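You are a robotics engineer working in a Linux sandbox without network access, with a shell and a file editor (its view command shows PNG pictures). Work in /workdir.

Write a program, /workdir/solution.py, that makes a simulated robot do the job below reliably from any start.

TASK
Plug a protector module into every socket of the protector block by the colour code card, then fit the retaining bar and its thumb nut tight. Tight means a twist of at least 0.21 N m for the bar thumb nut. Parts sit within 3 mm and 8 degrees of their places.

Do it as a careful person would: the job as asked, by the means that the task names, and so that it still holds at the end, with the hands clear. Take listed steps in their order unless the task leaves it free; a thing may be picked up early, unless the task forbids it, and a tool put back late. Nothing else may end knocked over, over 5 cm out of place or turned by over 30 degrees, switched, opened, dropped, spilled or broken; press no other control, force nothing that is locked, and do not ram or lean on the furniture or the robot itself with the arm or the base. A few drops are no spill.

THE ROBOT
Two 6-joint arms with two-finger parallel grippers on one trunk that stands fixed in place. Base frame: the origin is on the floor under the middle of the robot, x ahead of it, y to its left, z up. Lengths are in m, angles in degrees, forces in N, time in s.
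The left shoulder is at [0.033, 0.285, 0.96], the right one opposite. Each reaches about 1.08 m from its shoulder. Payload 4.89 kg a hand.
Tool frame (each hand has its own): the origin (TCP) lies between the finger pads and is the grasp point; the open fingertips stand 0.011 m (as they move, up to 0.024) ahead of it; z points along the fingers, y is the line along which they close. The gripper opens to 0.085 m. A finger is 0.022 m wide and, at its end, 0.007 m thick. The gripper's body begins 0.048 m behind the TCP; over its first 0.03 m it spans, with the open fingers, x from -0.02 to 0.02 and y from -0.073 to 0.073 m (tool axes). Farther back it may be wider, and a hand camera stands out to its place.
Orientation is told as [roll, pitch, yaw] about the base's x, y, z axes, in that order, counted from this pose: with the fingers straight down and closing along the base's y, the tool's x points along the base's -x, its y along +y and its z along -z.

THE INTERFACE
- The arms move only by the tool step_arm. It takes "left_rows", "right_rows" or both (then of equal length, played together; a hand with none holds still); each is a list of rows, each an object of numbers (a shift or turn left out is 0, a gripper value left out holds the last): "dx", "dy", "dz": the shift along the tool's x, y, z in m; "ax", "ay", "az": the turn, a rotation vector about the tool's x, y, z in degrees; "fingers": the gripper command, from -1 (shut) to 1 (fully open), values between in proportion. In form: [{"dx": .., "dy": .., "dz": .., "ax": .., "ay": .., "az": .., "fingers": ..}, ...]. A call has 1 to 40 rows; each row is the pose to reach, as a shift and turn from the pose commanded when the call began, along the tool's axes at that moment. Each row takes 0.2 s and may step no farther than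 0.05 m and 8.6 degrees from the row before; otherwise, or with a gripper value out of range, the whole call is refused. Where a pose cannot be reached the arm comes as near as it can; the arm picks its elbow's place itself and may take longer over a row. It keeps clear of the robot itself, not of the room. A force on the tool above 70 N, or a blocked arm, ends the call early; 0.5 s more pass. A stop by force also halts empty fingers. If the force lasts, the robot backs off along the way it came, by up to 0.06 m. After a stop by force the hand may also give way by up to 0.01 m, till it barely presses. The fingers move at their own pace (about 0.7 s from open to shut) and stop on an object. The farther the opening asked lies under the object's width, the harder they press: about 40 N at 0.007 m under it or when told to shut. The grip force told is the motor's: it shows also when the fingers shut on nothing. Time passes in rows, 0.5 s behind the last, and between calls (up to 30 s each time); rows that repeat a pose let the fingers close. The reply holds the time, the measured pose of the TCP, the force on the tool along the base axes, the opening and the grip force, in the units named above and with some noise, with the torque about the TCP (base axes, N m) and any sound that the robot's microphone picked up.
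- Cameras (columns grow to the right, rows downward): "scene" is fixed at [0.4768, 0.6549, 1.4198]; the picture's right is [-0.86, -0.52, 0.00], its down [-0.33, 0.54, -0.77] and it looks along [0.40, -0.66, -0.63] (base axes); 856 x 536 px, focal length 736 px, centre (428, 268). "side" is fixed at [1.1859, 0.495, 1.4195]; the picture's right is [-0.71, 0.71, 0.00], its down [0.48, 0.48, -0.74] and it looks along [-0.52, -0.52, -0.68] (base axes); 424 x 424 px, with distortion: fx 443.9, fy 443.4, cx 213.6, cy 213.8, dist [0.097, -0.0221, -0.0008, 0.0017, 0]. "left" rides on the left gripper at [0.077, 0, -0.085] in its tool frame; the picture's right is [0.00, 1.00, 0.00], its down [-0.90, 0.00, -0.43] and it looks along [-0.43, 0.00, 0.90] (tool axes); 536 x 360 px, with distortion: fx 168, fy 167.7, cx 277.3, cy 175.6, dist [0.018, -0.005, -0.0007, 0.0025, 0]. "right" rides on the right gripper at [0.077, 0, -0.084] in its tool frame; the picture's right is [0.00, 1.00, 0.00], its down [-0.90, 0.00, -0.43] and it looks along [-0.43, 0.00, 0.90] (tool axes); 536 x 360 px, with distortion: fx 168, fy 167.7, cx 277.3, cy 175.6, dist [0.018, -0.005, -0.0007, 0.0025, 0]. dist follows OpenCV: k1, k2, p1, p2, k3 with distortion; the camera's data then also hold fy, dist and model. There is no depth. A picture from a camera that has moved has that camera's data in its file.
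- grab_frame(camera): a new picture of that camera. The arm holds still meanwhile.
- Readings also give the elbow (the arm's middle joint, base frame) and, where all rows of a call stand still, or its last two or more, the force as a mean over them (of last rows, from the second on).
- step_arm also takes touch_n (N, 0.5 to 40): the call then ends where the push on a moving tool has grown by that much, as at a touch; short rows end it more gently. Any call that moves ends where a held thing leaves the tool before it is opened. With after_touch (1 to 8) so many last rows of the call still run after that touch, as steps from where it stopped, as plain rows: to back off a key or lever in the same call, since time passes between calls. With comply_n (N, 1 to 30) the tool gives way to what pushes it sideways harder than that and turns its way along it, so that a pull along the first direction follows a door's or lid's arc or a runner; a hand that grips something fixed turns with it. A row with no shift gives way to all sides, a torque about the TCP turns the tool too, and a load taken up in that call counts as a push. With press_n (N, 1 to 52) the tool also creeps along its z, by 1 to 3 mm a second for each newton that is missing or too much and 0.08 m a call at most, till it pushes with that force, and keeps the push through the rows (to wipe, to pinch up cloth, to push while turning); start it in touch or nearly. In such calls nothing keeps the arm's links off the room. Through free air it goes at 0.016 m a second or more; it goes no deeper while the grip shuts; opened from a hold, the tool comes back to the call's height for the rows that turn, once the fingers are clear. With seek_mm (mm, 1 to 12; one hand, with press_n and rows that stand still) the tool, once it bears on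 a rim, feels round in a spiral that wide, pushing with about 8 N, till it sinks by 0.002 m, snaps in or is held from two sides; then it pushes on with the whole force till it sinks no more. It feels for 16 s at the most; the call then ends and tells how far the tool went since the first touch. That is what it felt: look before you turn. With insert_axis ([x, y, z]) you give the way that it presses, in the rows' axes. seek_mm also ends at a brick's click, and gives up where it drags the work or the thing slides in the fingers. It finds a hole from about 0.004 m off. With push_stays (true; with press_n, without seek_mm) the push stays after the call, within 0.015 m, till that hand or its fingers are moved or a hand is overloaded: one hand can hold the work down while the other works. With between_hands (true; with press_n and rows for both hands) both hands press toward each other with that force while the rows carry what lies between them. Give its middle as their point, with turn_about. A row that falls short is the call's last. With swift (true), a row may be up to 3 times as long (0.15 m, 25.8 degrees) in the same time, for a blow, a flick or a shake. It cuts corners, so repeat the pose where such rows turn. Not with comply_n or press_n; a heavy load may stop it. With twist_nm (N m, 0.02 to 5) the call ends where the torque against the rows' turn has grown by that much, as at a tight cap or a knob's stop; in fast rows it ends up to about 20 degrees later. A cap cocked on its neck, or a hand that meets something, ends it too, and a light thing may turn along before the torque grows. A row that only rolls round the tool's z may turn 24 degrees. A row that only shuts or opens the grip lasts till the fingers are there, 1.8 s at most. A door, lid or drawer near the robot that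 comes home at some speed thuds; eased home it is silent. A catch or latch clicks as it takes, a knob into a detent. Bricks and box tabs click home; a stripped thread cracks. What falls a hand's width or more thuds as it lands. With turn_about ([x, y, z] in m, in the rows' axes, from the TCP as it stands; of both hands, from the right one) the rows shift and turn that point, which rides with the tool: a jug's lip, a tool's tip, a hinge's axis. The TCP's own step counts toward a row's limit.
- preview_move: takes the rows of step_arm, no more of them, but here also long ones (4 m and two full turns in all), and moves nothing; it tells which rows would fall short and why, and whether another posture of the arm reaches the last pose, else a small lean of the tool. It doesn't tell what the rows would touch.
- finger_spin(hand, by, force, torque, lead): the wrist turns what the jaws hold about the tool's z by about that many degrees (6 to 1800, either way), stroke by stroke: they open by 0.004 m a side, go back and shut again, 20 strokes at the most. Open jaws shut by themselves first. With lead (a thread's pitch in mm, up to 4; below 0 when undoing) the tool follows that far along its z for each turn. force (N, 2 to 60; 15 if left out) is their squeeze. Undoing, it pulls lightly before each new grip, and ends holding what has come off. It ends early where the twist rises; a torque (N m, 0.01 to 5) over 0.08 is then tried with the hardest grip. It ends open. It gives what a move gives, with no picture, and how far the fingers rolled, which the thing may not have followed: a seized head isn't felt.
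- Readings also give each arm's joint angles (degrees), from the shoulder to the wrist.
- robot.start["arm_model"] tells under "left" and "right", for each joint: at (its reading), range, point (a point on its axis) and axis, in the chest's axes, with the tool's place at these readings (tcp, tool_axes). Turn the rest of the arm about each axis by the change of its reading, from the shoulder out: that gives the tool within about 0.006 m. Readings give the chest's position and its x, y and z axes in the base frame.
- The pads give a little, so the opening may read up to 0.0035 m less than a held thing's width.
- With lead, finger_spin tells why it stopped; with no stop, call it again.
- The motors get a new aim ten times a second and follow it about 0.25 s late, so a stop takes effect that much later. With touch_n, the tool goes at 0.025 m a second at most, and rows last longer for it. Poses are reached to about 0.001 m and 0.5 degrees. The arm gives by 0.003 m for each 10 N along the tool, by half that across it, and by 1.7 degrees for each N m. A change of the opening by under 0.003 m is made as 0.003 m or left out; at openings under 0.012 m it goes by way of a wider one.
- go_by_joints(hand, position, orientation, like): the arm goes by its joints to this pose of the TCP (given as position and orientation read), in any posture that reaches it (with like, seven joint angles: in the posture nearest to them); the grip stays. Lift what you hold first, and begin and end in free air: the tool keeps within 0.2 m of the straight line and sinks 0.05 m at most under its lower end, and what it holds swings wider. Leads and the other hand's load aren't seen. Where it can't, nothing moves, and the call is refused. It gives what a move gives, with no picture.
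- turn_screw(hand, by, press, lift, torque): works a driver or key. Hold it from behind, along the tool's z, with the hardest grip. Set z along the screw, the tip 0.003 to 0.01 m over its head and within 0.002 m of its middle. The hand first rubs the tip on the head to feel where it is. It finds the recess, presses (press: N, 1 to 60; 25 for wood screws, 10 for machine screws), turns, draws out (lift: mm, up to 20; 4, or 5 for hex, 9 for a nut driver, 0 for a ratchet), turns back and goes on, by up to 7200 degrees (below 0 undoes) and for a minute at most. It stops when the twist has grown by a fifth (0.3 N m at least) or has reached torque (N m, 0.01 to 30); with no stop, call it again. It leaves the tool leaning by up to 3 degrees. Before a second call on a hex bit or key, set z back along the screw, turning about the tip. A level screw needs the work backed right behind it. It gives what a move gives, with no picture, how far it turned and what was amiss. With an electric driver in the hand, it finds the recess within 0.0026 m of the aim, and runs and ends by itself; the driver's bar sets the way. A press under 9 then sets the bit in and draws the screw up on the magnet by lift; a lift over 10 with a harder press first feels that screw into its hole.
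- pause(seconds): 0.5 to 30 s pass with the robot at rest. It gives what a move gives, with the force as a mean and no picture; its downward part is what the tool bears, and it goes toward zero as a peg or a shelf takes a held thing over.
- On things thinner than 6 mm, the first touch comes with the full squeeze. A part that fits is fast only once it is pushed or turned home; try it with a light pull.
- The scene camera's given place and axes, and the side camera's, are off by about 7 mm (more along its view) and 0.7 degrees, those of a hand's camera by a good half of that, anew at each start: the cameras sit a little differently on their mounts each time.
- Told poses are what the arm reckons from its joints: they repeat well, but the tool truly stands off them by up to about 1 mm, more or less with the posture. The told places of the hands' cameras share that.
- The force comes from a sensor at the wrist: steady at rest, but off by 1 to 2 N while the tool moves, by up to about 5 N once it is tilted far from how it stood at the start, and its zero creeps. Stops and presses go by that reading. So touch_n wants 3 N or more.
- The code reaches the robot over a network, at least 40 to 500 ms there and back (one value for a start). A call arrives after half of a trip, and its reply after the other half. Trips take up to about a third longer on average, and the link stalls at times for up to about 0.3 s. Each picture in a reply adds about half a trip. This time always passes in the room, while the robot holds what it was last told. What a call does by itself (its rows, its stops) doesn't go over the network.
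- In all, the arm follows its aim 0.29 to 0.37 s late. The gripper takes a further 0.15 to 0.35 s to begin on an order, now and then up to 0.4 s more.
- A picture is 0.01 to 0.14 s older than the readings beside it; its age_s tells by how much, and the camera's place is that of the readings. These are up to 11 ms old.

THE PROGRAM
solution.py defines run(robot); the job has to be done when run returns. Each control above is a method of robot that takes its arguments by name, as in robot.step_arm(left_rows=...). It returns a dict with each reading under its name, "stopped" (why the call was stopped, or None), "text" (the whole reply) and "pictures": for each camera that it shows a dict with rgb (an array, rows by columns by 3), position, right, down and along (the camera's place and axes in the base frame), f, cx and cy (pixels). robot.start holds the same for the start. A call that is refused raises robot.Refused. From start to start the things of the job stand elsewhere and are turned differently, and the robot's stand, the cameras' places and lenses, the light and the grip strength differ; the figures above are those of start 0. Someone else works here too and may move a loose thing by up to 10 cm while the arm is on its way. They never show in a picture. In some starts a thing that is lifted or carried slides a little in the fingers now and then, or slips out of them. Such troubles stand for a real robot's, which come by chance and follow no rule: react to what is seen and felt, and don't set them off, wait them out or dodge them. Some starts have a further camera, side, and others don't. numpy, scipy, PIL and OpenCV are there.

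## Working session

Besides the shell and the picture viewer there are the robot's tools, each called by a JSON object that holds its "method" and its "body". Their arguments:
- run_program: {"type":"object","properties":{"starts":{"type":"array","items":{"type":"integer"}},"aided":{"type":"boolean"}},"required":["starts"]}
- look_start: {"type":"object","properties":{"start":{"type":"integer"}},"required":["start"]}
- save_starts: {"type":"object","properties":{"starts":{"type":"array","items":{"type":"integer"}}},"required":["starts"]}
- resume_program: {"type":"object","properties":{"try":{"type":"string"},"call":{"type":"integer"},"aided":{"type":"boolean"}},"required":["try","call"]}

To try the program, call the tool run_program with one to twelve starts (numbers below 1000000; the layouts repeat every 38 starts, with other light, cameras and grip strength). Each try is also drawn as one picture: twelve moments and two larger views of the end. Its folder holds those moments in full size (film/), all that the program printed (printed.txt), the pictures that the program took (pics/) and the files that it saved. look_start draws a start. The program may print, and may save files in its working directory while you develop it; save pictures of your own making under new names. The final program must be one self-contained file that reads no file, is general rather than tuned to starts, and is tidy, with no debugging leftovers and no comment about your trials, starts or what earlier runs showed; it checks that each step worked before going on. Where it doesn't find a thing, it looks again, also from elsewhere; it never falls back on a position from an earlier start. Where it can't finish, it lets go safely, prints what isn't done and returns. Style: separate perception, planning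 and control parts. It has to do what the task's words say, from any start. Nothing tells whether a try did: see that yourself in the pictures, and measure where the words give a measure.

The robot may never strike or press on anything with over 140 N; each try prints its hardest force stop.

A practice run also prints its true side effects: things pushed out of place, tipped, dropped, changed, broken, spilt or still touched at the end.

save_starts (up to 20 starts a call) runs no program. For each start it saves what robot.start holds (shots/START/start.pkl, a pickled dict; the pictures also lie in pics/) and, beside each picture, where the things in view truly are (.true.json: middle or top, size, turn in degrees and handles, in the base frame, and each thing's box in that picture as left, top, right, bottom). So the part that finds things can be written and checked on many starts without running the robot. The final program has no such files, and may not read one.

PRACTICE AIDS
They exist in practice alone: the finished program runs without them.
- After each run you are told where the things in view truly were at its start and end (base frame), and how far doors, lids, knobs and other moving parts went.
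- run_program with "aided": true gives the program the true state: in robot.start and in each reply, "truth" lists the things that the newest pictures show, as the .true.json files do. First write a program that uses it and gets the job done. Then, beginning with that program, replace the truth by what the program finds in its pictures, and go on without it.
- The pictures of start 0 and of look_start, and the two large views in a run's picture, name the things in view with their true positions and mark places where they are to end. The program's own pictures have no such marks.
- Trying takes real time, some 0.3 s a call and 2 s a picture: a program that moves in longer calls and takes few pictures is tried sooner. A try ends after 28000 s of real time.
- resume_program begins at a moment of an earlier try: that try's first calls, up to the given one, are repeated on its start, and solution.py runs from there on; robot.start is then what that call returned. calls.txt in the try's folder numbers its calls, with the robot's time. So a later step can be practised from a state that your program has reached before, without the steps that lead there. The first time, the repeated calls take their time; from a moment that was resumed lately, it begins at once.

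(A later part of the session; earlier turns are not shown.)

```bash
cd /workdir; for d in runs/022_*; do echo -n "== $d: "; grep -E "INJECT|Trying|Not done|thud" $d/out.txt | grep -v "slipped" | sed 's/.*thud.*/THUD/; s/Trying again: the//; s/ module//; s/INJECT//; s/  */ /g' | cut -c1-60 | tr '\n' ';'; echo "slips: $(grep -c 'slipped' $d/out.txt)"; done; grep -B3 -A3 "force" runs/022_start2/out.txt | cut -c1-200
```

```text
== runs/022_start12:  black handle [ 0.02 -0.17 0.06] 2; red handle [ 0. -0.02 0.06] 4; red handle [-0.02 0.05 0.06] 4; black edges [-0.04 -0.22 0.07] 5;THUD; thumb nut head [ 0.04 -0.26 0.06] 12;slips: 5
== runs/022_start2:  red handle [ 0. -0.23 0.04] 2; green handle [-0.01 -0.03 0.08] 6; black edges [-0.03 -0.2 0.07] 6;THUD; left hand missed the black.; green ends [-0.02 -0.28 0.06] 9;Not done: plugging in thes, fitting the retaining bar, tight;slips: 4
== runs/022_start20:  red handle [ 0.02 -0.02 0.06] 4; green handle [ 0.03 -0.11 0.07] 6; black edges [-0.09 -0.18 0.03] 6; blue shoulder [-0.01 -0.19 0.06] 9; right fingers met something on their way to the red.; thumb nut head [-0. 0. 0.08] 12;slips: 6
== runs/022_start21:  black handle [ 0. -0.02 0.06] 0; black handle [0.03 0.03 0.06] 1; black is not where it was.; green handle [-0.02 -0.34 0.06] 8; black ends [-0.01 -0.35 0.06] 10;slips: 5
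== runs/022_start28:  black handle [-0.02 -0.06 0.06] 0; thumb nut head [ 0.04 -0.23 0.06] 12;slips: 2
== runs/022_start3:  green handle [ 0.06 -0.2 0.06] 8; thumb nut head [ 0.05 -0.32 0.06] 12;slips: 2
== runs/022_start32:  red handle [-0.01 0.06 0.06] 0; black handle [-0.02 0.04 0.06] 2; green handle [ 0.04 -0.3 0.03] 9; thumb nut head [ 0.01 -0.03 0.08] 12;slips: 5
== runs/022_start35:  red handle [ 0.01 -0.01 0.06] 1; blue handle [ 0.04 -0.19 0.04] 3; blue handle [ 0.06 -0.1 0.06] 4; right hand missed the blue.; black shoulder [-0.02 -0.24 0.06] 11;slips: 5
== runs/022_start36:  blue handle [-0. -0.32 0.03] 0; blue handle [-0.01 -0.1 0.06] 1; black handle [-0.02 -0.24 0.07] 1; black handle [-0.04 -0.23 0.03] 1;slips: 5
== runs/022_start5:  black handle [-0.02 0.07 0.06] 3; green handle [ 0.04 -0.17 0.06] 3; black edges [ 0.02 -0.13 0.07] 7;slips: 3
== runs/022_start8:  black handle [-0.04 -0.28 0.04] 3; green handle [ 0.04 -0.17 0.05] 7; black edges [-0.08 -0.1 0.07] 8;THUD;THUD; left hand missed the green.; left hand missed the green.; left hand missed the green.; left hand missed the green.; right hand missed the green.; right hand missed the green.; right hand missed the green.; right hand missed the green.; blue edges [ 0.08 -0.21 0.06] 9; right hand has no room for the blue.;Not done: plugging in thes, fitting the retaining bar, tight;slips: 4
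== runs/022_start9:  black handle [-0. -0.08 0.06] 0;THUD; black handle [0.02 0.08 0.06] 0;Not done: plugging in thes, fitting the retaining bar, tight;slips: 2
 #47 t132 route black module [ 0.79 -0.07  0.8 ]>S8
   #49 t135 confirm protector block 0.75/227 moved [-0.5  0.5  0.   0.   0.   0.2] err(-0.3 0.9 0.6 0.1° tilt 0)
   #49 t135 held black module 0.92/19 moved [ 0.6 -0.   0.9 -0.   1.7  0. ] err(-0.5 0.6 1.0 0.0° tilt 0)
   #51 erform>place>insert>lower>feel>feel>play stopped in row 12 (left hand): the force on the tool passed its limit at 70 N (the readings are from after the stop); the commanded pose is now the meas
   #51 t142 sunk black module 0.6 snap (0, 0) err(0.2 0.2 0.7 -0.1° tilt 2)
 #53 t146 route red module [ 0.83 -0.03  0.76] L:handle>S7
   #55 t149 confirm module holder 0.86/439 moved [ 0.5 -0.2  0.   0.   0.   0. ] err(-0.3 0.3 0.6 -0.0° tilt 0)
```

```bash
cd /workdir && grep -A16 "INJECT green" runs/022_start8/out.txt | cut -c1-170; grep -B5 -A2 "missed the green" runs/022_start8/out.txt | cut -c1-170 | head -40;  grep -B5 -A3 "missed" runs/022_start35/out.txt runs/022_start2/out.txt -h | cut -c1-170
```

```text
INJECT green module handle [ 0.04 -0.17  0.05] 7
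   #183 rm>place>arrive>travel>glide>follow>play the held thing left the tool {}
Trying again: the green module slipped out of the right hand.
 #192 t410 route red module [ 0.73 -0.17  0.75] R:handle+10>S4
   #194 t414 confirm module holder 0.88/286 moved [-0.2  0.1  0.   0.   0.   0.1] err(-0.6 -0.2 -0.4 0.2° tilt 0)
   #194 t414 confirm red module 0.83/41 moved [-0.7  0.4  0.   0.   0.   1.1] err(-0.4 0.2 0.1 1.3° tilt 0)
   #198 t421 closed in red module -1.0
   #199 t427 took red module -0.2 err(-0.4 0.2 -0.9 0.3° tilt 0)
 #200 t429 route red module [ 0.73 -0.17  0.8 ]>S4
   #202 t432 confirm protector block 0.80/330 moved [-0.8  0.7  0.   0.   0.   0.1] err(-0.2 -0.5 -0.4 0.2° tilt 0)
   #202 t432 held red module 0.00/0 moved [ 0.  0.  0.  0. -0. -0.] err(-0.5 -0.0 -0.5 0.3° tilt 0)
   #205 t440 sunk red module -0.6 snap (0, 0) err(-0.3 -0.0 -0.5 0.3° tilt 0)
 #207 t444 route black module [ 0.62 -0.    0.75] R:edges+10 L:handle+10>S3
   #209 t450 confirm black module 0.63/78 moved [ 0.2 -0.   0.1  0.   0.1 -0. ] err(-1.0 -0.3 -0.7 0.3° tilt 90)
   #212 t456 closed in black module -0.5
   #213 t458 took black module 0.1 err(-1.0 -0.3 -0.7 0.3° tilt 90)
 #214 t460 route black module [ 0.62 -0.    0.79] L:handle+10>S3
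   #345 t926 closed in green module 0.4
   #346 t927 took green module 0.1 err(0.6 -6.3 -0.4 -1.2° tilt 91)
 #347 t929 route green module [ 0.71 -0.2   0.81] L:handle+10>S9
   #353 t941 closed in green module 4.4
   #354 t942 took green module 9.1 err(1.0 -5.8 -4.6 -0.7° tilt 130)
Trying again: the left hand missed the green module.
 #356 t946 route green module [ 0.75 -0.03  0.83] L:handle+10>S9
   #363 t961 closed in green module 4.2
   #364 t963 took green module 9.1 err(0.9 -5.7 -5.2 -0.8° tilt 130)
Trying again: the left hand missed the green module.
 #366 t966 route green module [ 0.75 -0.02  0.83] L:handle+10>S9
   #373 t988 closed in green module 4.9
   #374 t989 took green module 9.1 err(0.4 -4.8 -5.5 0.2° tilt 130)
Trying again: the left hand missed the green module.
 #376 t992 route green module [ 0.75 -0.02  0.83] L:handle+10>S9
   #383 t1018 closed in green module 5.3
   #384 t1019 took green module 9.1 err(0.8 -5.0 -4.9 0.3° tilt 130)
Trying again: the left hand missed the green module.
 #386 t1022 route green module [ 0.75 -0.02  0.83]>shelf L:edges+10 R:handle+10>S9
   #389 t1040 confirm module holder 0.87/188 moved [-0.2  0.1  0.   0.   0.  -0.1] err(-0.3 0.1 -0.4 0.1° tilt 0)
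--
   #400 t1069 closed in green module 0.2
   #401 t1071 took green module 0.1 err(0.2 -6.8 -0.4 0.6° tilt 90)
 #402 t1072 route green module [ 0.71 -0.12  0.81] R:handle+10>S9
   #408 t1088 closed in green module 4.8
   #409 t1090 took green module 9.1 err(1.1 6.4 -5.0 0.5° tilt 129)
Trying again: the right hand missed the green module.
 #411 t1094 route green module [ 0.75 -0.02  0.83] R:handle+10>S9
   #418 t1112 closed in green module 4.8
   #419 t1113 took green module 9.1 err(1.0 6.6 -5.3 0.5° tilt 129)
Trying again: the right hand missed the green module.
 #421 t1116 route green module [ 0.75 -0.02  0.83] R:handle+10>S9
   #428 t1138 closed in green module 4.5
   #429 t1139 took green module 9.1 err(0.9 6.5 -5.0 0.5° tilt 129)
Trying again: the right hand missed the green module.
 #431 t1142 route green module [ 0.75 -0.02  0.83] R:handle+10>S9
   #438 t1166 closed in green module 5.6
   #439 t1168 took green module 9.1 err(1.0 6.3 -4.9 0.5° tilt 129)
Trying again: the right hand missed the green module.
 #441 t1171 route None
   #397 t1020 sunk red module 4.4 snap (0, 0) err(0.7 -0.5 3.4 -0.2° tilt 1)
 #399 t1024 route blue module [ 0.89 -0.15  0.75] R:ends>shelf R:edges+10 L:handle>S12
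   #402 t1040 confirm blue module 0.77/80 moved [-0.7  0.  -0.3  0.   1.7 -0. ] err(-0.3 -1.2 -0.5 0.1° tilt 90)
   #404 t1046 closed in blue module 0.3
   #405 t1047 took blue module -4.1 err(-51.3 49.8 -0.5 -3.9° tilt 90)
Trying again: the right hand missed the blue module.
   #426 t1088 studied blue module 0.73/381 moved [-46.5   0.5 -53.2  -6.   -4.7 176.6] err(-0.5 -0.3 -0.2 -0.2° tilt 90) 2
 #426 t1088 route blue module [ 0.94 -0.2   0.75] R:edges-10 L:handle+30>S12
   #428 t1100 confirm blue module 0.78/71 moved [-0.3 -0.   0.1 -0.   0.1  0. ] err(-0.6 -0.1 -0.2 -0.0° tilt 90)
--
 #262 t706 route black module [ 0.83 -0.07  0.76] L:handle+10>S3
   #265 t722 confirm module holder 0.82/329 moved [ 0.1  0.2  0.   0.   0.  -0. ] err(0.3 0.5 0.6 0.0° tilt 0)
   #265 t722 confirm black module 0.61/37 moved [ 3.4  0.9  0.  -0.   0.   0. ] err(0.3 -45.1 1.1 -0.9° tilt 0)
   #269 t732 closed in black module -3.9
   #270 t733 took black module -7.0 err(0.3 -45.1 1.1 -0.9° tilt 0)
Trying again: the left hand missed the black module.
   #291 t783 studied black module 0.27/296 moved [-145.5   40.4   33.4  161.7   -4.6   31.8] err(-14.5 10.2 27.1 -3.2° tilt 90) 6
   #301 t806 studied black module 0.40/262 moved [-129.3  -73.2   22.5  174.9  -20.8   -6. ] err(9.0 2.1 14.7 -89.6° tilt 90) 6
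   #313 t873 studied black module 0.40/247 moved [-124.7  -71.9   22.8  168.3  -33.2  -12.9] err(9.6 -1.1 15.2 81.2° tilt 90) 11
```

```bash
cd /workdir; ls; wc -l src/*.py; cat src/64_hands.py
```

```text
dev
pics
runs
shots
solution.py
src
start0
v
   194 src/10_geometry.py
    85 src/15_parts.py
   195 src/20_picture.py
   169 src/21_outline.py
   136 src/22_block.py
    59 src/23_calibration.py
    86 src/24_volume.py
   408 src/25_things.py
    64 src/40_kinematics.py
    97 src/42_planner.py
   343 src/44_grasps.py
    92 src/46_shove.py
    92 src/60_control.py
   226 src/62_mover.py
   233 src/64_hands.py
   158 src/70_job.py
  2637 total
class Hands:
    """Picks things up, hands them over, puts them in their seats and turns the nut."""

    PUSH = 28  # newtons, to snap a module home
    TIGHT = 0.3  # newton metres, to be safely over what the nut needs
    # Where a seat is tried, in mm from where it is seen: a honeycomb, longest along the pads.
    NUDGES = sorted(
        ((0.65 * x, 1.1 * y) for x in range(-6, 7) for y in range(-2, 3) if (x + y) % 2 == 0),
        key=lambda nudge: np.hypot(nudge[0], 1.6 * nudge[1]))[:17]

    def __init__(self, lookout, router):
        self.lookout, self.router, self.mover = lookout, router, lookout.mover
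        self.rig, self.planner, self.world = lookout.rig, lookout.planner, lookout.world

    def perform(self, step):
        """Does a step. One that fails is made dearer for the router."""
        try:
            if step.seat:
                self.place(step)
            elif self.world.hold:
                self.hand_over(step)
            else:
                self.pick(step)
        except Trouble:
            self.router.failures[step.kind] += 1
            raise

    def approach(self, step):
        """The access for a step as things stand, the tool's goal, and the solid that goes there."""
        pose = step.seat.pose(self.world) if step.seat else step.thing.pose
        access = self.router.access(step, pose, self.rig.joints(step.hand))
        if access.pose is None:
            raise Trouble(f"the {step.hand} hand has no room for the {step.thing.name}")
        return (access, access.pose @ step.grasp.tool,
                self.mover.solid(step.hand, None if step.seat else access.opening))

    def arrive(self, step):
        """Brings a hand over the step's goal, as that is seen from there."""
        hand, seat = step.hand, step.seat
        access, tool, solid = self.approach(step)
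        self.mover.travel(hand, self.planner.peek(hand, tool, solid),
                          None if seat else access.opening)
        picture = self.lookout.picture(hand)
        self.lookout.confirm(self.world.one(seat.support) if seat else step.thing, picture)
        if seat and seat.depth:
            self.lookout.confirm_hold(picture)
        access, tool, solid = self.approach(step)
        hover, now = self.planner.hover(tool, solid), self.rig.pose(hand)
        if distance(now, hover) > 3 * MM or angle(now, hover) > 3:
            self.mover.travel(hand, hover)
        if not seat and abs(self.rig.opening(hand) - access.opening) > 2.5 * MM:
            self.rig.grip(hand, access.opening)
        return access

    def close_in(self, step, pose):
        """Feels its way from the hover to a grasp on a thing at that pose."""
        hand, grasp, rig = step.hand, step.grasp, self.rig
        tool, up = pose @ grasp.tool, pose[:3, :3] @ grasp.up
        tips = apply(tool, (0, 0, fingertip(grasp.width)))
        stops = (30, 6) if up[2] < 0.98 else (6,)
        if not any(self.mover.feel(hand, raised(tool, stop * MM, up)) for stop in stops):
            if grasp.lands and rig.opening(hand) > grasp.width + 8 * MM:
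                rig.grip(hand, grasp.width + 5.5 * MM)
            opening = rig.opening(hand)
            self.mover.feel(hand, raised(rig.aimed(hand, tool, tips), -4 * MM * grasp.lands, up),
                            force=3.5, speed=0.012)
            if rig.opening(hand) > opening + 1.5 * MM:  # the tips have slid past what they met
                rig.grip(hand, rig.opening(hand) + 3 * MM)
                self.mover.withdraw(hand, up, 2 * MM)
        short = (rig.pose(hand) - tool)[:3, 3] @ up
        note("closed in", step.thing, round(short / MM, 1))
        if short > (6 if self.world.hold else 3) * MM:
            raise Trouble(f"the {hand} fingers met something on their way to the {step.thing.name}")
        return raised(pose, short * grasp.lands, up)

    def take(self, step, pose):
        """Grasps a thing at that pose; gives the step with the grasp as it turned out."""
        grasp = step.grasp
        miss = inv(self.close_in(step, pose) @ grasp.tool) @ self.rig.pose(step.hand)
        width = self.rig.grip(step.hand, grasp.width - grasp.squeeze)
        note("took", step.thing, round((width - grasp.width) / MM, 1))
        if abs(width - grasp.width) > 3 * MM:
            raise Trouble(f"the {step.hand} hand missed the {step.thing.name}")
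        tool = grasp.tool @ shift(x=miss[0, 3], z=miss[2, 3])
        return replace(step, grasp=replace(grasp, tool=tool))

    def pick(self, step):
        """Grasps a thing and lifts it."""
        access = self.arrive(step)
        try:
            self.world.lift(self.take(step, access.pose))
        except Trouble:
            self.world.lose(step.thing)
            self.let_go(step.hand, access.opening)
            raise
        self.mover.withdraw(step.hand)
        if (isinstance(step.thing, Bar)
                and not self.lookout.confirm_hold(self.lookout.picture(step.hand))):
            self.set_down()
            raise Trouble(f"the {step.thing.name} hung askew in the fingers")

    def let_go(self, hand, opening, way=UP):
        self.rig.grip(hand, opening)
        self.mover.withdraw(hand, way)

    def hand_over(self, step):
        """Takes the held thing out of the other hand."""
        given = self.world.hold
        meeting = self.router.meeting(given, step)
        self.mover.travel(given.hand, meeting.giver)
        pose = self.rig.pose(given.hand) @ inv(meeting.giver) @ meeting.pose
        ready = pose @ raised(step.grasp.tool, 0.045, step.grasp.up)
        self.mover.travel(step.hand, ready, meeting.opening, alone=False)
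        try:
            self.world.hold = self.take(step, pose)
        except Trouble:
            self.let_go(step.hand, meeting.opening, pose[:3, :3] @ step.grasp.up)
            raise
        self.let_go(given.hand, given.grasp.width + 12 * MM,
                    (meeting.giver @ inv(given.grasp.tool))[:3, :3] @ given.grasp.up)

    def place(self, step):
        """Puts the held thing in a seat and lets go."""
        if step.seat is BAR_SEAT:
            self.line_up(step)
        access = self.arrive(step)
        pose = self.insert(step, inv(step.seat.pose(self.world)) @ access.pose)
        self.world.hold, step.thing.fast = None, step.seat.snaps
        self.world.put(step.thing, pose, self.world.one(step.seat.support))
        self.let_go(step.hand, access.opening)

    def line_up(self, step):
        """Brings the bar in line with the block, so that it is not carried along behind that."""
        access, tool, solid = self.approach(step)
        hover, axis = self.planner.hover(tool, solid), access.pose[:3, 0]
        lined_up = raised(hover, (step.thing.place - access.pose[:3, 3]) @ axis, axis)
        if np.isfinite(self.planner.arms[step.hand].strain(lined_up)):
            self.mover.travel(step.hand, lined_up)

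    def insert(self, step, flip):
        """Lowers the held thing into its seat. Where it meets the rim, it looks and tries anew.

        Beside a shallow seat the rim is touched first, to tell by how much the thing sinks.
        """
        hand, seat, grasp = step.hand, step.seat, step.grasp
        gauges = 0 < seat.depth < 7 * MM
        for count, nudge in enumerate([(0, 3 * gauges), *self.NUDGES]):
            pose = seat.pose(self.world) @ flip
            short = self.lower(step, pose @ shift(*np.multiply(nudge, MM)))
            note("sunk", step.thing, round(short / MM, 1), self.rig.sounds.strip(), nudge)
            if (count or not gauges) and self.is_home(step, pose, short):
                return pose
            if not seat.depth:
                self.set_down()
                raise Trouble(f"the {step.thing.name} touched down early")
            if short > seat.depth + 5 * MM:
                break
            if not count and short > seat.depth - 4 * MM:
                grasp.tool = raised(grasp.tool, short - seat.depth)
            self.mover.withdraw(hand, length=seat.depth + 6 * MM)
            if count % 6 == 0:
                picture = self.lookout.picture(hand)
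                self.lookout.confirm(self.world.one(seat.support), picture)
                self.lookout.confirm_hold(picture, felt=True)
        grasp.exact = False
        self.mover.withdraw(hand)
        raise Trouble(f"the {step.thing.name} did not go into its place")

    def is_home(self, step, pose, short):
        """Whether the held thing is in its seat. The bar may tip up in the fingers unfelt."""
        if step.seat.snaps:
            return "snap" in self.rig.sounds
        if step.seat is BAR_SEAT and short < 4 * MM:
            self.lookout.confirm_hold(self.lookout.picture(step.hand))
            return angle(step.thing.pose, pose) < 1.5
        return short < (min(step.seat.depth / 2, 4 * MM) or 6 * MM)

    def lower(self, step, pose):
        """Pushes the held thing down to a pose; gives the height by which it stays short.

        The arm gives under the push, more along the tool than across it, and aims past by that.
        """
        hand, seat, tool = step.hand, step.seat, pose @ step.grasp.tool
        self.rig.sounds = ""
        if not self.mover.feel(hand, raised(tool, seat.depth + 6 * MM)):
            goal = self.rig.aimed(hand, tool, pose[:3, 3])
            force, past = (self.PUSH, 12 * MM) if seat.snaps else (4, 5 * MM)
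            beyond = raised(goal, -past, goal[:3, :3] @ ((0.5, 0.5, 1) * goal[2, :3]))
            self.mover.feel(hand, beyond, force=force, speed=0.011,
                            then=[beyond, beyond, goal, goal])
        return step.thing.pose[2, 3] - pose[2, 3]

    def shove(self, shove):
        """Slides a thing along with shut fingers; it then has to be looked for anew."""
        hand = shove.hand
        self.mover.travel(hand, self.planner.hover(shove.start, hand_solid(0)), opening=0)
        self.mover.feel(hand, shove.start)
        if distance(self.rig.pose(hand), shove.start) < 3 * MM:
            self.mover.feel(hand, shove.end, force=10, then=[shove.end])
            self.world.move(shove.thing, shove.pose)
            self.mover.withdraw(hand, unit((shove.start - shove.end)[:3, 3]), 4 * MM)
        self.world.lose(shove.thing)
        self.mover.withdraw(hand)

    def tighten(self, step):
        """Runs the nut down its stud till the twist is reached twice in a row."""
        nut, stops = step.thing, ["", ""]
        self.close_in(step, self.arrive(step).pose)
        rise = self.rig.pose(step.hand)[2, 3] - nut.place[2]
        for _ in range(6):
            left = self.rig.pose(step.hand)[2, 3] - rise - NUT_HOME.pose(self.world)[2, 3]
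            degrees = float(np.clip(360 * (left + 1.2 * MM) / THREAD_PITCH, 60, 900))
            stops.append(self.rig.call("finger_spin", hand=step.hand, by=degrees,
                                       lead=THREAD_PITCH / MM, torque=self.TIGHT) or "")
            note("spun", step.thing, stops[-1], self.rig.reading.get("fingers rolled"), self.rig.pose(step.hand)[2, 3])
            nut.fast = all("torque asked" in stop for stop in stops[-2:])
            if nut.fast:
                break
        nut.pose = NUT_HOME.pose(self.world)
        self.mover.withdraw(step.hand)

    def set_down(self, tool=None):
        """Lowers the held thing, here or over a pose, till it rests on something, and lets go."""
        hold = self.world.hold
        if tool is not None:
            self.mover.travel(hold.hand, self.planner.hover(tool, self.mover.solid(hold.hand)))
        self.world.hold = None
        self.rig.feel(hold.hand, raised(self.rig.pose(hold.hand),
                                        self.world.bench - hold.thing.shape().bottom()))
        self.world.lose(hold.thing)
        self.let_go(hold.hand, hold.grasp.width + 6 * MM)
```

```bash
cd /workdir; cat src/70_job.py
```

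```text
# ======================================================================================
# The job
# ======================================================================================

class Job:
    """Does the stages of the task in order, each checked before the next begins."""

    PATIENCE, MOST_STEPS = 14, 120  # setbacks in one stage; steps between two setbacks

    def __init__(self, robot):
        self.start, self.world, self.rig = robot.start, World(), Rig(robot)
        planner = Planner(robot.start, self.world, self.rig.mounts)
        self.router, self.mover = Router(planner), Mover(self.rig, planner)
        self.shover, self.lookout = Shover(self.router), Lookout(self.mover)
        self.hands = Hands(self.lookout, self.router)
        self.sockets = {}  # the name of the module that each socket is to get
        self.second_looks = 2

    def do(self):
        """Works as far as it can, tells what is not done, and ends with the hands clear."""
        stages = {"finding the parts and reading the card": self.survey,
                  "plugging in the modules": lambda: self.deliver(self.sockets),
                  "fitting the retaining bar": lambda: self.deliver({BAR_SEAT: Bar.name}),
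                  "tightening the thumb nut": self.fasten}
        try:
            for name, stage in list(stages.items()):
                self.persist(stage)
                del stages[name]
            print("Done: every socket has its module, the bar is on and the thumb nut is tight.")
        except Exception as reason:
            print(f"Not done: {', '.join(stages)} ({type(reason).__name__}: {reason}).")
            note("traceback")
        try:
            self.persist(self.stand_clear)
        except Exception as reason:
            print(f"Not done: taking the hands away ({type(reason).__name__}: {reason}).")
            note("traceback")

    def persist(self, stage):
        """Takes a stage up again, from how things then stand, after each setback."""
        for _ in range(self.PATIENCE):
            try:
                return stage()
            except Trouble as trouble:
                print(f"Trying again: {trouble}.")
        raise Impasse("there were too many setbacks")

    def survey(self):
        """Finds everything, and works out which colour each socket is to get."""
        world, lookout = self.world, self.lookout
        bench = shift(0.75, 0, world.bench + BLOCK_HEIGHT)
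        guesses = [find_block(Picture(data), bench, 1.0, step=3 * MM)
                   for data in self.start["pictures"].values()]
        guesses = [pose for _, pose in sorted(guesses, key=lambda guess: -guess[0])]
        hand = "left" if guesses[0][1, 3] > 0 else "right"
        world.things, world.absent = [], []
        block, card, holder = world.missing = [Block(bench), Card(bench), Holder(bench)]
        first, pictures = lookout.study_block(hand, guesses)
        world.put(block, first)
        services = lookout.read(block, block.pose, pictures, [hand])
        note("labels", services)
        block.pose, more = lookout.study_block(OTHER[hand], [first])
        block.pose[2, 3] = (block.pose[2, 3] + first[2, 3]) / 2
        world.bench = block.pose[2, 3] - BLOCK_HEIGHT
        card.pose = holder.pose = block.pose
        world.recognise(pictures, block.place)
        world.recognise(more, block.place)
        lookout.search()
        if world.absent:
            raise Trouble(f"the {world.absent[0].name} was not found")
        code = lookout.read(card, card.pose @ CARD_FACE, pictures + more)
        modules = [Module(holder.pose, code[service]) for service in services]
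        self.sockets = {seat: module.name for seat, module in zip(SOCKET_SEATS, modules)}
        world.lose(holder)
        world.missing += [Bar(holder.pose), Nut(holder.pose), *modules]
        lookout.search()
        bar = world.one(Bar)
        if bar and bar.place[2] > world.bench + REST_HEIGHT / 2:
            world.put(Rest(bar.pose), bar.pose, bar)
        note("surveyed")

    def deliver(self, wanted):
        """Brings a thing of the wanted name to each seat, and sees that it is there."""
        world = self.world
        for _ in range(self.MOST_STEPS):
            self.lookout.search()
            seated = {seat: thing for seat, name in wanted.items() for thing in world.things
                      if thing.name == name and world.one(Block) and seat.holds(thing, world)}
            if len(seated) == len(wanted):
                return self.lookout.inspect(seated.values())
            loose = [thing for thing in world.things if thing not in seated.values()]
            loose += [world.hold.thing] if world.hold else []
            strays = world.strays()
            goals = {seat: [thing for thing in (strays if seat.crowds(strays, world) else loose)
                            if thing.name == name]
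                     for seat, name in wanted.items() if seat not in seated}
            things = strays or list(dict.fromkeys(itertools.chain(*goals.values())))
            if world.hold:
                self.unload(goals)
            elif not self.advance(goals, things):
                self.look_again(things + world.absent)
        raise Impasse("the work did not get on")

    def unload(self, goals):
        """Does the next step with the held thing: toward a goal, or else toward putting it down."""
        if step := self.router.next_step(goals) or self.router.set_aside(self.world.hold.thing):
            self.hands.perform(step)
        else:
            self.hands.set_down(self.router.clearing())

    def advance(self, goals, things):
        """Picks a thing up for a goal, or makes one of some things easier to take, if it can."""
        step = self.router.next_step(goals)
        if not step or self.router.awkwardness(step) > Shover.COST:
            if clearing := self.router.make_room(things, Nut):
                step = clearing
            elif shove := self.shover.plan(things, step):
                note("shove", shove.thing, shove.hand, ((shove.end - shove.start)[:2, 3] / MM).round())
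                self.shover.tries[shove.thing] += 1
                self.hands.shove(shove)
                return True
        if step := step or self.router.make_room(self.world.strays(), Module):
            self.hands.perform(step)
        return bool(step)

    def look_again(self, things):
        """Has the things looked for once more, where no step can be found for any of them."""
        if not self.second_looks:
            raise Impasse("not found or out of reach: " + ", ".join(thing.name for thing in things))
        self.second_looks -= 1
        for thing in things:
            self.world.lose(thing)

    def fasten(self):
        """Sets the nut on its stud, unless it is on there, and turns it tight."""
        self.lookout.search()
        if not self.world.one(Nut) or not self.on_stud(self.world.one(Nut)):
            self.deliver({NUT_SEAT: Nut.name})
        nut = self.world.one(Nut)
        self.hands.tighten(min((Step(nut, hand, SPINNING_GRASP) for hand in HANDS),
                               key=self.router.effort))
        self.lookout.inspect([nut])
        if not nut.fast:
            raise Trouble("the thumb nut did not come tight")

    def on_stud(self, nut):
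        return self.world.one(Block) and nut.offset(NUT_HOME.pose(self.world)) < 5 * MM

    def stand_clear(self):
        """Puts down what is held, and takes both hands away from the work."""
        while self.world.hold:
            self.unload({})
        for hand in HANDS:
            self.mover.park(hand)


def run(robot):
    Job(robot).do()
```

```bash
cd /workdir; cat src/44_grasps.py
```

```text
# ---- Ways to hold the things, and places to put them ----

@dataclass(eq=False)
class Grasp:
    """A way to pinch a thing."""
    style: str
    tool: np.ndarray  # the tool's pose in the thing's frame
    up: np.ndarray  # the thing's axis from which the fingers come
    width: float
    cost: float
    exact: bool  # whether the thing sits squarely on the pads
    squeeze: float = 12 * MM  # how far under the width the fingers are sent
    lands: bool = False  # whether the fingertips are set down on the thing before they shut


def pinches(style, point, closings, up, width, room, tilts, offsets=(0,), rolls=(0,), cost=0,
            exact=True, **options):
    """Grasps about a point of a thing, with that much room for the tips beyond it (in mm).

    A tilt turns the hand about the closing line, camera upward, and a roll leans it along that
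    line. An offset moves the hand across the closing line.
    """
    grasps = []
    for closing, tilt, offset, roll in itertools.product(closings, tilts, offsets, rolls):
        tool = (shift(*np.multiply(point, MM)) @ frame(closing, -up) @ shift(offset * MM)
                @ turn("x", roll) @ turn("y", tilt))
        along, across, ahead = np.abs(up @ tool[:3, :3])
        depth = (room - 11 * along - (width / 2 + 10) * across) / ahead
        grasps.append(Grasp(style, tool @ shift(z=depth * MM - fingertip(width * MM)), up,
                            width * MM, cost + tilt ** 2 / 40 + roll ** 2 / 3 + offset ** 2 / 10,
                            exact and not roll, **options))
    return grasps


def biting(solid, grasps):
    """Those grasps whose pads both meet enough of a solid; the less they do, the dearer."""
    pad = np.array([(x, 0, -z) for x in np.arange(-10.5, 11) for z in np.arange(0.5, 20)]) * MM
    kept = []
    for grasp in grasps:
        pads = (grasp.tool @ shift(0, side * (grasp.width / 2 - 2 * MM), fingertip(grasp.width))
                for side in (1, -1))
        area = min(solid.contains(apply(pose, pad)).sum() for pose in pads)
        if area >= 10:
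            kept.append(replace(grasp, cost=grasp.cost + 400 / area))
    return kept


def slanting(style, point, closing, side, width, room):
    """Grasps for a thing that leans, from half way between a side and either end."""
    return [grasp for end in (UP, -UP) for grasp in pinches(
        style, point, [closing, -closing], unit(side + end), width, room, range(-30, 31, 15),
        (0, -8, 8), (0, -12, 12), cost=20, exact=False)]


LEANS, SPREAD = range(-30, 31, 10), range(-10, 11, 5)
LIGHTLY = dict(exact=False, squeeze=4.5 * MM)
GRASPS = {
    Module: biting(
        MODULE,
        pinches("handle", (0, 0, 30), [Y], UP, 7, 10, [0], lands=True)
        + pinches("handle", (0, 0, 30), [Y], UP, 7, 10, range(10, 51, 10), [5], lands=True)
        + pinches("handle", (0, 0, 30), [Y], UP, 7, 10, (-10, -20, -30), [-5], cost=8, lands=True)
        + pinches("edges", (0, 0, 6), [X, -X], Y, 20, 6, LEANS, (0, -5, 5))
        + pinches("edges", (0, 0, 10), [X, -X], Y, 20, 6.5, LEANS, (0, -7, 7, -13, 13),
                  (0, -7, 7, -14, 14), exact=False)
        + pinches("faces", (0, 0, 6), [Y, -Y], X, 16, 8, LEANS, (0, -5, 5), (0, -14, 14))
        + pinches("tab", (0, 0, 34), [X, -X], Y, 19, 3, LEANS, SPREAD, cost=15, exact=False)
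        + pinches("tab", (0, 0, 34), [X, -X], Y, 19, 6.5, LEANS, SPREAD, (0, -7, 7, -14, 14),
                  cost=15, exact=False)
        + pinches("tab", (0, 0, 34), [Y, -Y], X, 7, 8, LEANS, cost=15, exact=False)
        + pinches("tab", (0, 0, 34), [X], UP, 19, 2, LEANS, (0, -7, 7), cost=15, exact=False)
        + slanting("edges", (0, 0, 10), X, Y, 20, 2) + slanting("faces", (0, 0, 10), Y, X, 16, 2)
        + slanting("tab", (0, 0, 32), X, Y, 19, 2) + slanting("tab", (0, 0, 32), Y, X, 7, 2)
        + pinches("shoulder", (0, 6, 10), [UP, -UP], Y, 20, 2.5, LEANS, SPREAD, (0, -4, 4),
                  cost=15, lands=True, **LIGHTLY)
        + pinches("ends", (0, 0, 14.5), [UP, -UP], Y, 47, 6.5, LEANS, SPREAD, (0, -5, 5), **LIGHTLY)
        + pinches("ends", (0, 0, 14.5), [UP, -UP], X, 47, 8, LEANS, (0, -7, 7), **LIGHTLY)),
    Bar: (
        pinches("end", (111, 0, 3), [Y], UP, 28, 11, range(-24, 25, 12))
        + pinches("end", (111, 0, 3), [Y], UP, 28, 14.5, (36, 48))
        + pinches("end", (111, 0, 3), [Y], UP, 28, 11, (36, 48), cost=15)
        + pinches("end", (111, 0, 3), [Y], UP, 28, 2, (0, 8), cost=20)
        + pinches("end", (111, 0, 3), [Y], UP, 28, 12, range(-15, 46, 15), rolls=(-8, -4, 4, 8),
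                  cost=120)
        + [grasp for x in range(-96, 97, 8) for grasp in (
            pinches("middle", (x, 0, 3), [Y], UP, 28, 2.2, range(-36, 49, 12),
                    cost=60 + abs(x), exact=False)
            + pinches("middle", (x, 0, 3), [Y], UP, 28, 3, [0], rolls=(-4, 4),
                      cost=160 + abs(x), lands=True))]),
    Nut: (
        pinches("head", (0, 0, 19.5), [Y], UP, 27.5, 10, range(-30, 41, 10))
        + pinches("head", (0, 0, 19.5), [Y], UP, 27.5, 4, [0], cost=10)
        + pinches("hub", (0, 0, 1), [X, -X], Y, 14, 8, LEANS[1:-1], (0, -4, 4))
        + pinches("rim", (0, 0, 22), [X, -X], Y, 27.5, 7, LEANS[1:-1], (0, -5, 5), (0, -10, 10))
        + pinches("foot", (0, 0, 4), [Y], -UP, 14, 5, LEANS[1:-1])
        + slanting("rim", (0, 0, 19.5), X, Y, 27.5, 3)),
}
HAND_OVERS = {"edges": "handle", "faces": "handle", "hub": "head", "foot": "rim"}
SPINNING_GRASP, = pinches("head", (0, 0, 19.5), [Y], UP, 27.5, 6, [0])


@dataclass(eq=False)
class Seat:
    """A place for a thing on the block or on the holder."""
    support: type
    offset: np.ndarray  # the pose of what sits there, in the support's frame
    depth: float = 0.0  # how far a thing is guided on its way in; zero for open ground
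    snaps: bool = False  # whether it takes a firm push
    cost: float = 0.0

    def pose(self, world):
        return world.one(self.support).pose @ self.offset

    def vacant(self, thing, world):
        support, room = world.one(self.support), -MM if self.depth else 2.5 * MM
        return support and thing.solid.at(self.pose(world)).gap(
            world.shapes([thing, support])) >= room

    def crowds(self, things, world):
        return any(distance(thing.pose, self.pose(world)) < 0.075 for thing in things)

    def holds(self, thing, world):
        return thing.offset(self.pose(world)) < 2.5 * MM and thing.fast == self.snaps


SOCKET_SEATS = [Seat(Block, socket, 9 * MM, snaps=True) for socket in SOCKETS]
BAR_SEAT = Seat(Block, shift(z=21 * MM), 17 * MM)
NUT_SEAT = Seat(Block, shift(z=33 * MM), 3 * MM)  # at the start of the thread
NUT_HOME = Seat(Block, shift(z=27 * MM))  # down on the bar
THREAD_PITCH = 1 * MM

# Where a thing can be put down to be taken again, by the other hand or with another grasp.
SHELF = [level(x * MM, y * MM, 0, yaw)
         for x in (-42, 0, 42) for y in (-21, 21) for yaw in (-90, 90)]
RELAYS = {
    Module: ([Seat(Holder, pocket, 6 * MM) for pocket in POCKETS]
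             + [Seat(Holder, spot @ lie) for spot in SHELF for lie in (ON_FACE, ON_EDGE)]
             + [Seat(Holder, spot @ ON_PINS, cost=60) for spot in SHELF]),
    Bar: [Seat(Holder, shift(y=y * MM)) for y in (-40, 0, 40)],
    Nut: [Seat(Holder, spot @ lie) for spot in SHELF for lie in (ON_FOOT, ON_RIM)],
}


@dataclass(frozen=True)
class Step:
    """A hand takes hold of a thing or, if a seat is given, puts it there."""
    thing: Thing
    hand: str
    grasp: Grasp
    seat: Seat = None

    @property
    def kind(self):
        return self.thing, self.hand, self.grasp.style, self.seat


@dataclass(order=True)
class Access:
    """How a step is done: with which of the thing's like poses, and how far the fingers open."""
    cost: float
    pose: np.ndarray = field(compare=False, default=None)
    opening: float = 0.0
    giver: np.ndarray = field(compare=False, default=None)  # the other tool, in a hand-over


class Router:
    """Finds the steps that bring a thing to a seat: straight, from hand to hand or by a relay."""

    HAND_OVER, RELAY, FAILURE, CROWDING = 30, 45, 25, 150  # on the scale of the grasps' costs

    def __init__(self, planner):
        self.planner, self.world = planner, planner.world
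        self.failures = Counter()

    def next_step(self, goals):
        """The first step of the cheapest route; None if there is no route."""
        route = self.route(goals)
        note("route", route)
        return route[0] if route else None

    def set_aside(self, thing):
        """The next step in putting a thing down on the holder."""
        return self.next_step({seat: [thing] for seat in RELAYS[type(thing)]})

    def make_room(self, things, kind):
        """The first step in taking the nearest thing of a kind from beside some things, if any."""
        hemmed = union(thing.shape() for thing in things)
        gaps = {other: other.shape().gap(hemmed, 0.06) for other in self.world.all(kind)
                if other not in things and not isinstance(other.support, Holder)}
        steps = (self.set_aside(other) for other in sorted(gaps, key=gaps.get) if gaps[other] < 0.06)
        return next(filter(None, steps), None)

    def clearing(self):
        """The tool's pose that has the held thing, turned as it is, on the holder's freest spot."""
        hold, holder = self.world.hold, self.world.one(Holder)
        shape, others = hold.thing.shape(), self.world.shapes([holder])
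        foot = np.r_[shape.corners().mean((0, 1))[:2], shape.bottom()]
        tool = hold.thing.pose @ hold.grasp.tool
        solid, rooms = shape + hand_solid(hold.grasp.width).at(tool), []
        for spot in SHELF if holder else ():
            move = shift(*apply(holder.pose, spot[:3, 3]) - foot)
            if np.isfinite(self.planner.arms[hold.hand].strain(raised(move @ tool, 0.06))):
                rooms.append(Fit(solid.at(move).gap(others) - abs(spot[0, 3]) / 10, move @ tool))
        return max(rooms).pose if rooms else None

    def awkwardness(self, step):
        return step.grasp.cost + self.effort(step)

    def route(self, goals):
        """The cheapest steps that fill one of the goals, a dict from seats to fitting things."""
        queue, order, done = [], itertools.count(), set()

        def offer(cost, steps, checked=False):
            heapq.heappush(queue, (cost, next(order), steps, checked))

        things = dict.fromkeys(itertools.chain(*goals.values()))
        seats = {thing: self.seats(thing, goals) for thing in things}
        for thing, costs in seats.items():
            ends = [seat for seat in costs if seat in goals]
            least = min((costs[seat] for seat in ends), default=np.inf)
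            for seat in ends:
                costs[seat] -= least  # counted at the first step, which shortens the search
            if not self.world.hold:
                for hand, grasp in itertools.product(HANDS, GRASPS[type(thing)]):
                    offer(least + grasp.cost, [Step(thing, hand, grasp)])
            elif thing is self.world.hold.thing:
                offer(least, [self.world.hold], checked=True)
        while queue:
            cost, _, steps, checked = heapq.heappop(queue)
            last = steps[-1]
            state = (last.thing.name, last.seat or (last.hand, last.grasp))
            if state in done or np.isinf(cost):
                continue
            if not checked:
                offer(cost + self.effort(*steps[:-3:-1]), steps, checked=True)
            elif last.seat in goals:
                return steps[1:] if self.world.hold else steps
            else:
                done.add(state)
                for extra, step in self.sequels(last, seats[last.thing]):
                    offer(cost + extra, steps + [step])
        return None

    def sequels(self, last, seats):
        """The steps that may follow one, each with the least that it costs."""
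        thing, grasp = last.thing, last.grasp
        if last.seat:
            for hand, other in itertools.product(HANDS, GRASPS[type(thing)]):
                yield other.cost, Step(thing, hand, other)
            return
        for seat, extra in seats.items():
            if grasp.exact or not seat.depth:
                yield extra, Step(thing, last.hand, grasp, seat)
        for other in GRASPS[type(thing)]:
            if grasp.exact and other.style == HAND_OVERS.get(grasp.style):
                yield self.HAND_OVER + other.cost, Step(thing, OTHER[last.hand], other)

    def seats(self, thing, goals):
        """The vacant goals and relays that a thing may go to, each with its cost.

        Goals beside a loose module come last, so as not to hem that in. Of the others, those far
        from the holder come first, so that little has to be carried over filled ones.
        """
        world, source = self.world, self.world.one(Holder) or thing
        loose = [other for other in world.all(Module) if other is not thing and not other.fast]
        costs = {seat: self.CROWDING * seat.crowds(loose, world)
                 - 60 * distance(seat.pose(world), source.pose)
                 for seat in goals if thing in goals[seat] and seat.vacant(thing, world)}
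        return costs | {seat: self.RELAY + seat.cost
                        for seat in RELAYS[type(thing)] if seat.vacant(thing, world)}

    def effort(self, step, before=None):
        """What a step costs after another, over its least; infinite if it cannot be done."""
        if step.seat:
            access = self.access(step, step.seat.pose(self.world))
        elif before is None:
            access = self.access(step, step.thing.pose)
        elif before.seat:
            access = self.access(step, before.seat.pose(self.world))
        else:
            access = self.meeting(before, step)
        failures = self.failures[step.kind]
        return access.cost + self.FAILURE * failures if failures < 4 else np.inf

    def access(self, step, pose, joints=None):
        """The best way for the fingers to come to, or leave, the step's thing at a pose."""
        thing, grasp, arm = step.thing, step.grasp, self.planner.arms[step.hand]
        poses, best = pose @ thing.symmetries, Access(np.inf)
        poses = poses[poses[:, 2, :3] @ grasp.up > 0.55]
        if not len(poses):
            return best
        tools = poses @ grasp.tool
        laden = finger_solid(grasp.width) + thing.solid.at(inv(grasp.tool))
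        rise = distance(tools[0], self.planner.hover(tools[0], laden))
        costs = arm.strain([tools, raised(tools, rise)]).max(0) + 5 * norm(pose[:3, 3] - arm.base)
        if joints is not None:
            costs += 0.03 * np.nan_to_num(np.abs(arm.joints(tools) - joints).max(-1))
        if np.isinf(costs).all():
            return best
        neighbours, obstacles = self.world.shapes([thing]), self.world.obstacles(0, [thing])
        bite = box(22, grasp.width / MM, (-38, 0)).at(shift(z=fingertip(grasp.width)))
        alike = union(other.shape() for other in self.world.all(Module) if other is not thing)
        for k in np.argsort(costs):
            for play in (5 * MM, 3 * MM, 1.5 * MM):
                opening = grasp.width + 2 * play
                if (costs[k] + self.risk(play) < best.cost
                        and hand_solid(opening).at(tools[k]).gap(obstacles, 2 * MM) > 0.4 * MM
                        and bite.at(tools[k]).gap(alike, 2 * MM) > MM):
                    room = finger_solid(opening).at(raised(tools[k], 3 * MM)).gap(neighbours, play)
                    best = min(best, Access(costs[k] + self.risk(room), poses[k], opening))
        return best

    @staticmethod
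    def risk(room):
        return 80 * max(0, 1 - room / (4.5 * MM)) ** 2

    def meeting(self, giver, taker):
        """Where two hands meet, low over the work, to pass a thing from one grasp to another."""
        held = giver.grasp.tool
        x, y, _ = np.mean([thing.place for thing in self.world.all((Block, Holder))], 0)
        choices = np.array(list(itertools.product(
            (0, 0.02, 0.06, 0.1), (0, 0.01, 0.02, 0.03), (0, -20, 20), (0, 20, 40))))
        side = turn("z", 180 * (giver.hand == "left")) @ DOWN
        spots = np.array([level(x + 0.02 - back, y, self.world.bench + 0.09 + up, yaw)
                          @ turn("y", -pitch) @ side for back, up, yaw, pitch in choices])
        opening, best = taker.grasp.width + 14 * MM, Access(np.inf)
        for flip in taker.thing.symmetries:
            taken = flip @ taker.grasp.tool
            solids = hand_solid(giver.grasp.width).at(held), hand_solid(opening).at(taken)
            room = Boxes.gap(*solids, 5 * MM)
            if room < MM:
                continue
            poses = spots @ inv(frame(held[:3, 2] - taken[:3, 2], held[:3, 2] + taken[:3, 2]))
            costs = (self.planner.arms[giver.hand].strain(poses @ held)
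                     + self.planner.arms[taker.hand].strain(poses @ taken)
                     + np.abs(choices) @ (100, 200, 0.1, 0.1) + self.risk(room) / 2)
            for k in np.argsort(costs):
                if costs[k] < best.cost and union(solids).at(poses[k]).gap(
                        self.world.obstacles(LOW_CLUTTER), 0.012) > 0.01:
                    best = Access(costs[k], poses[k] @ flip, opening, poses[k] @ held)
        return best
```

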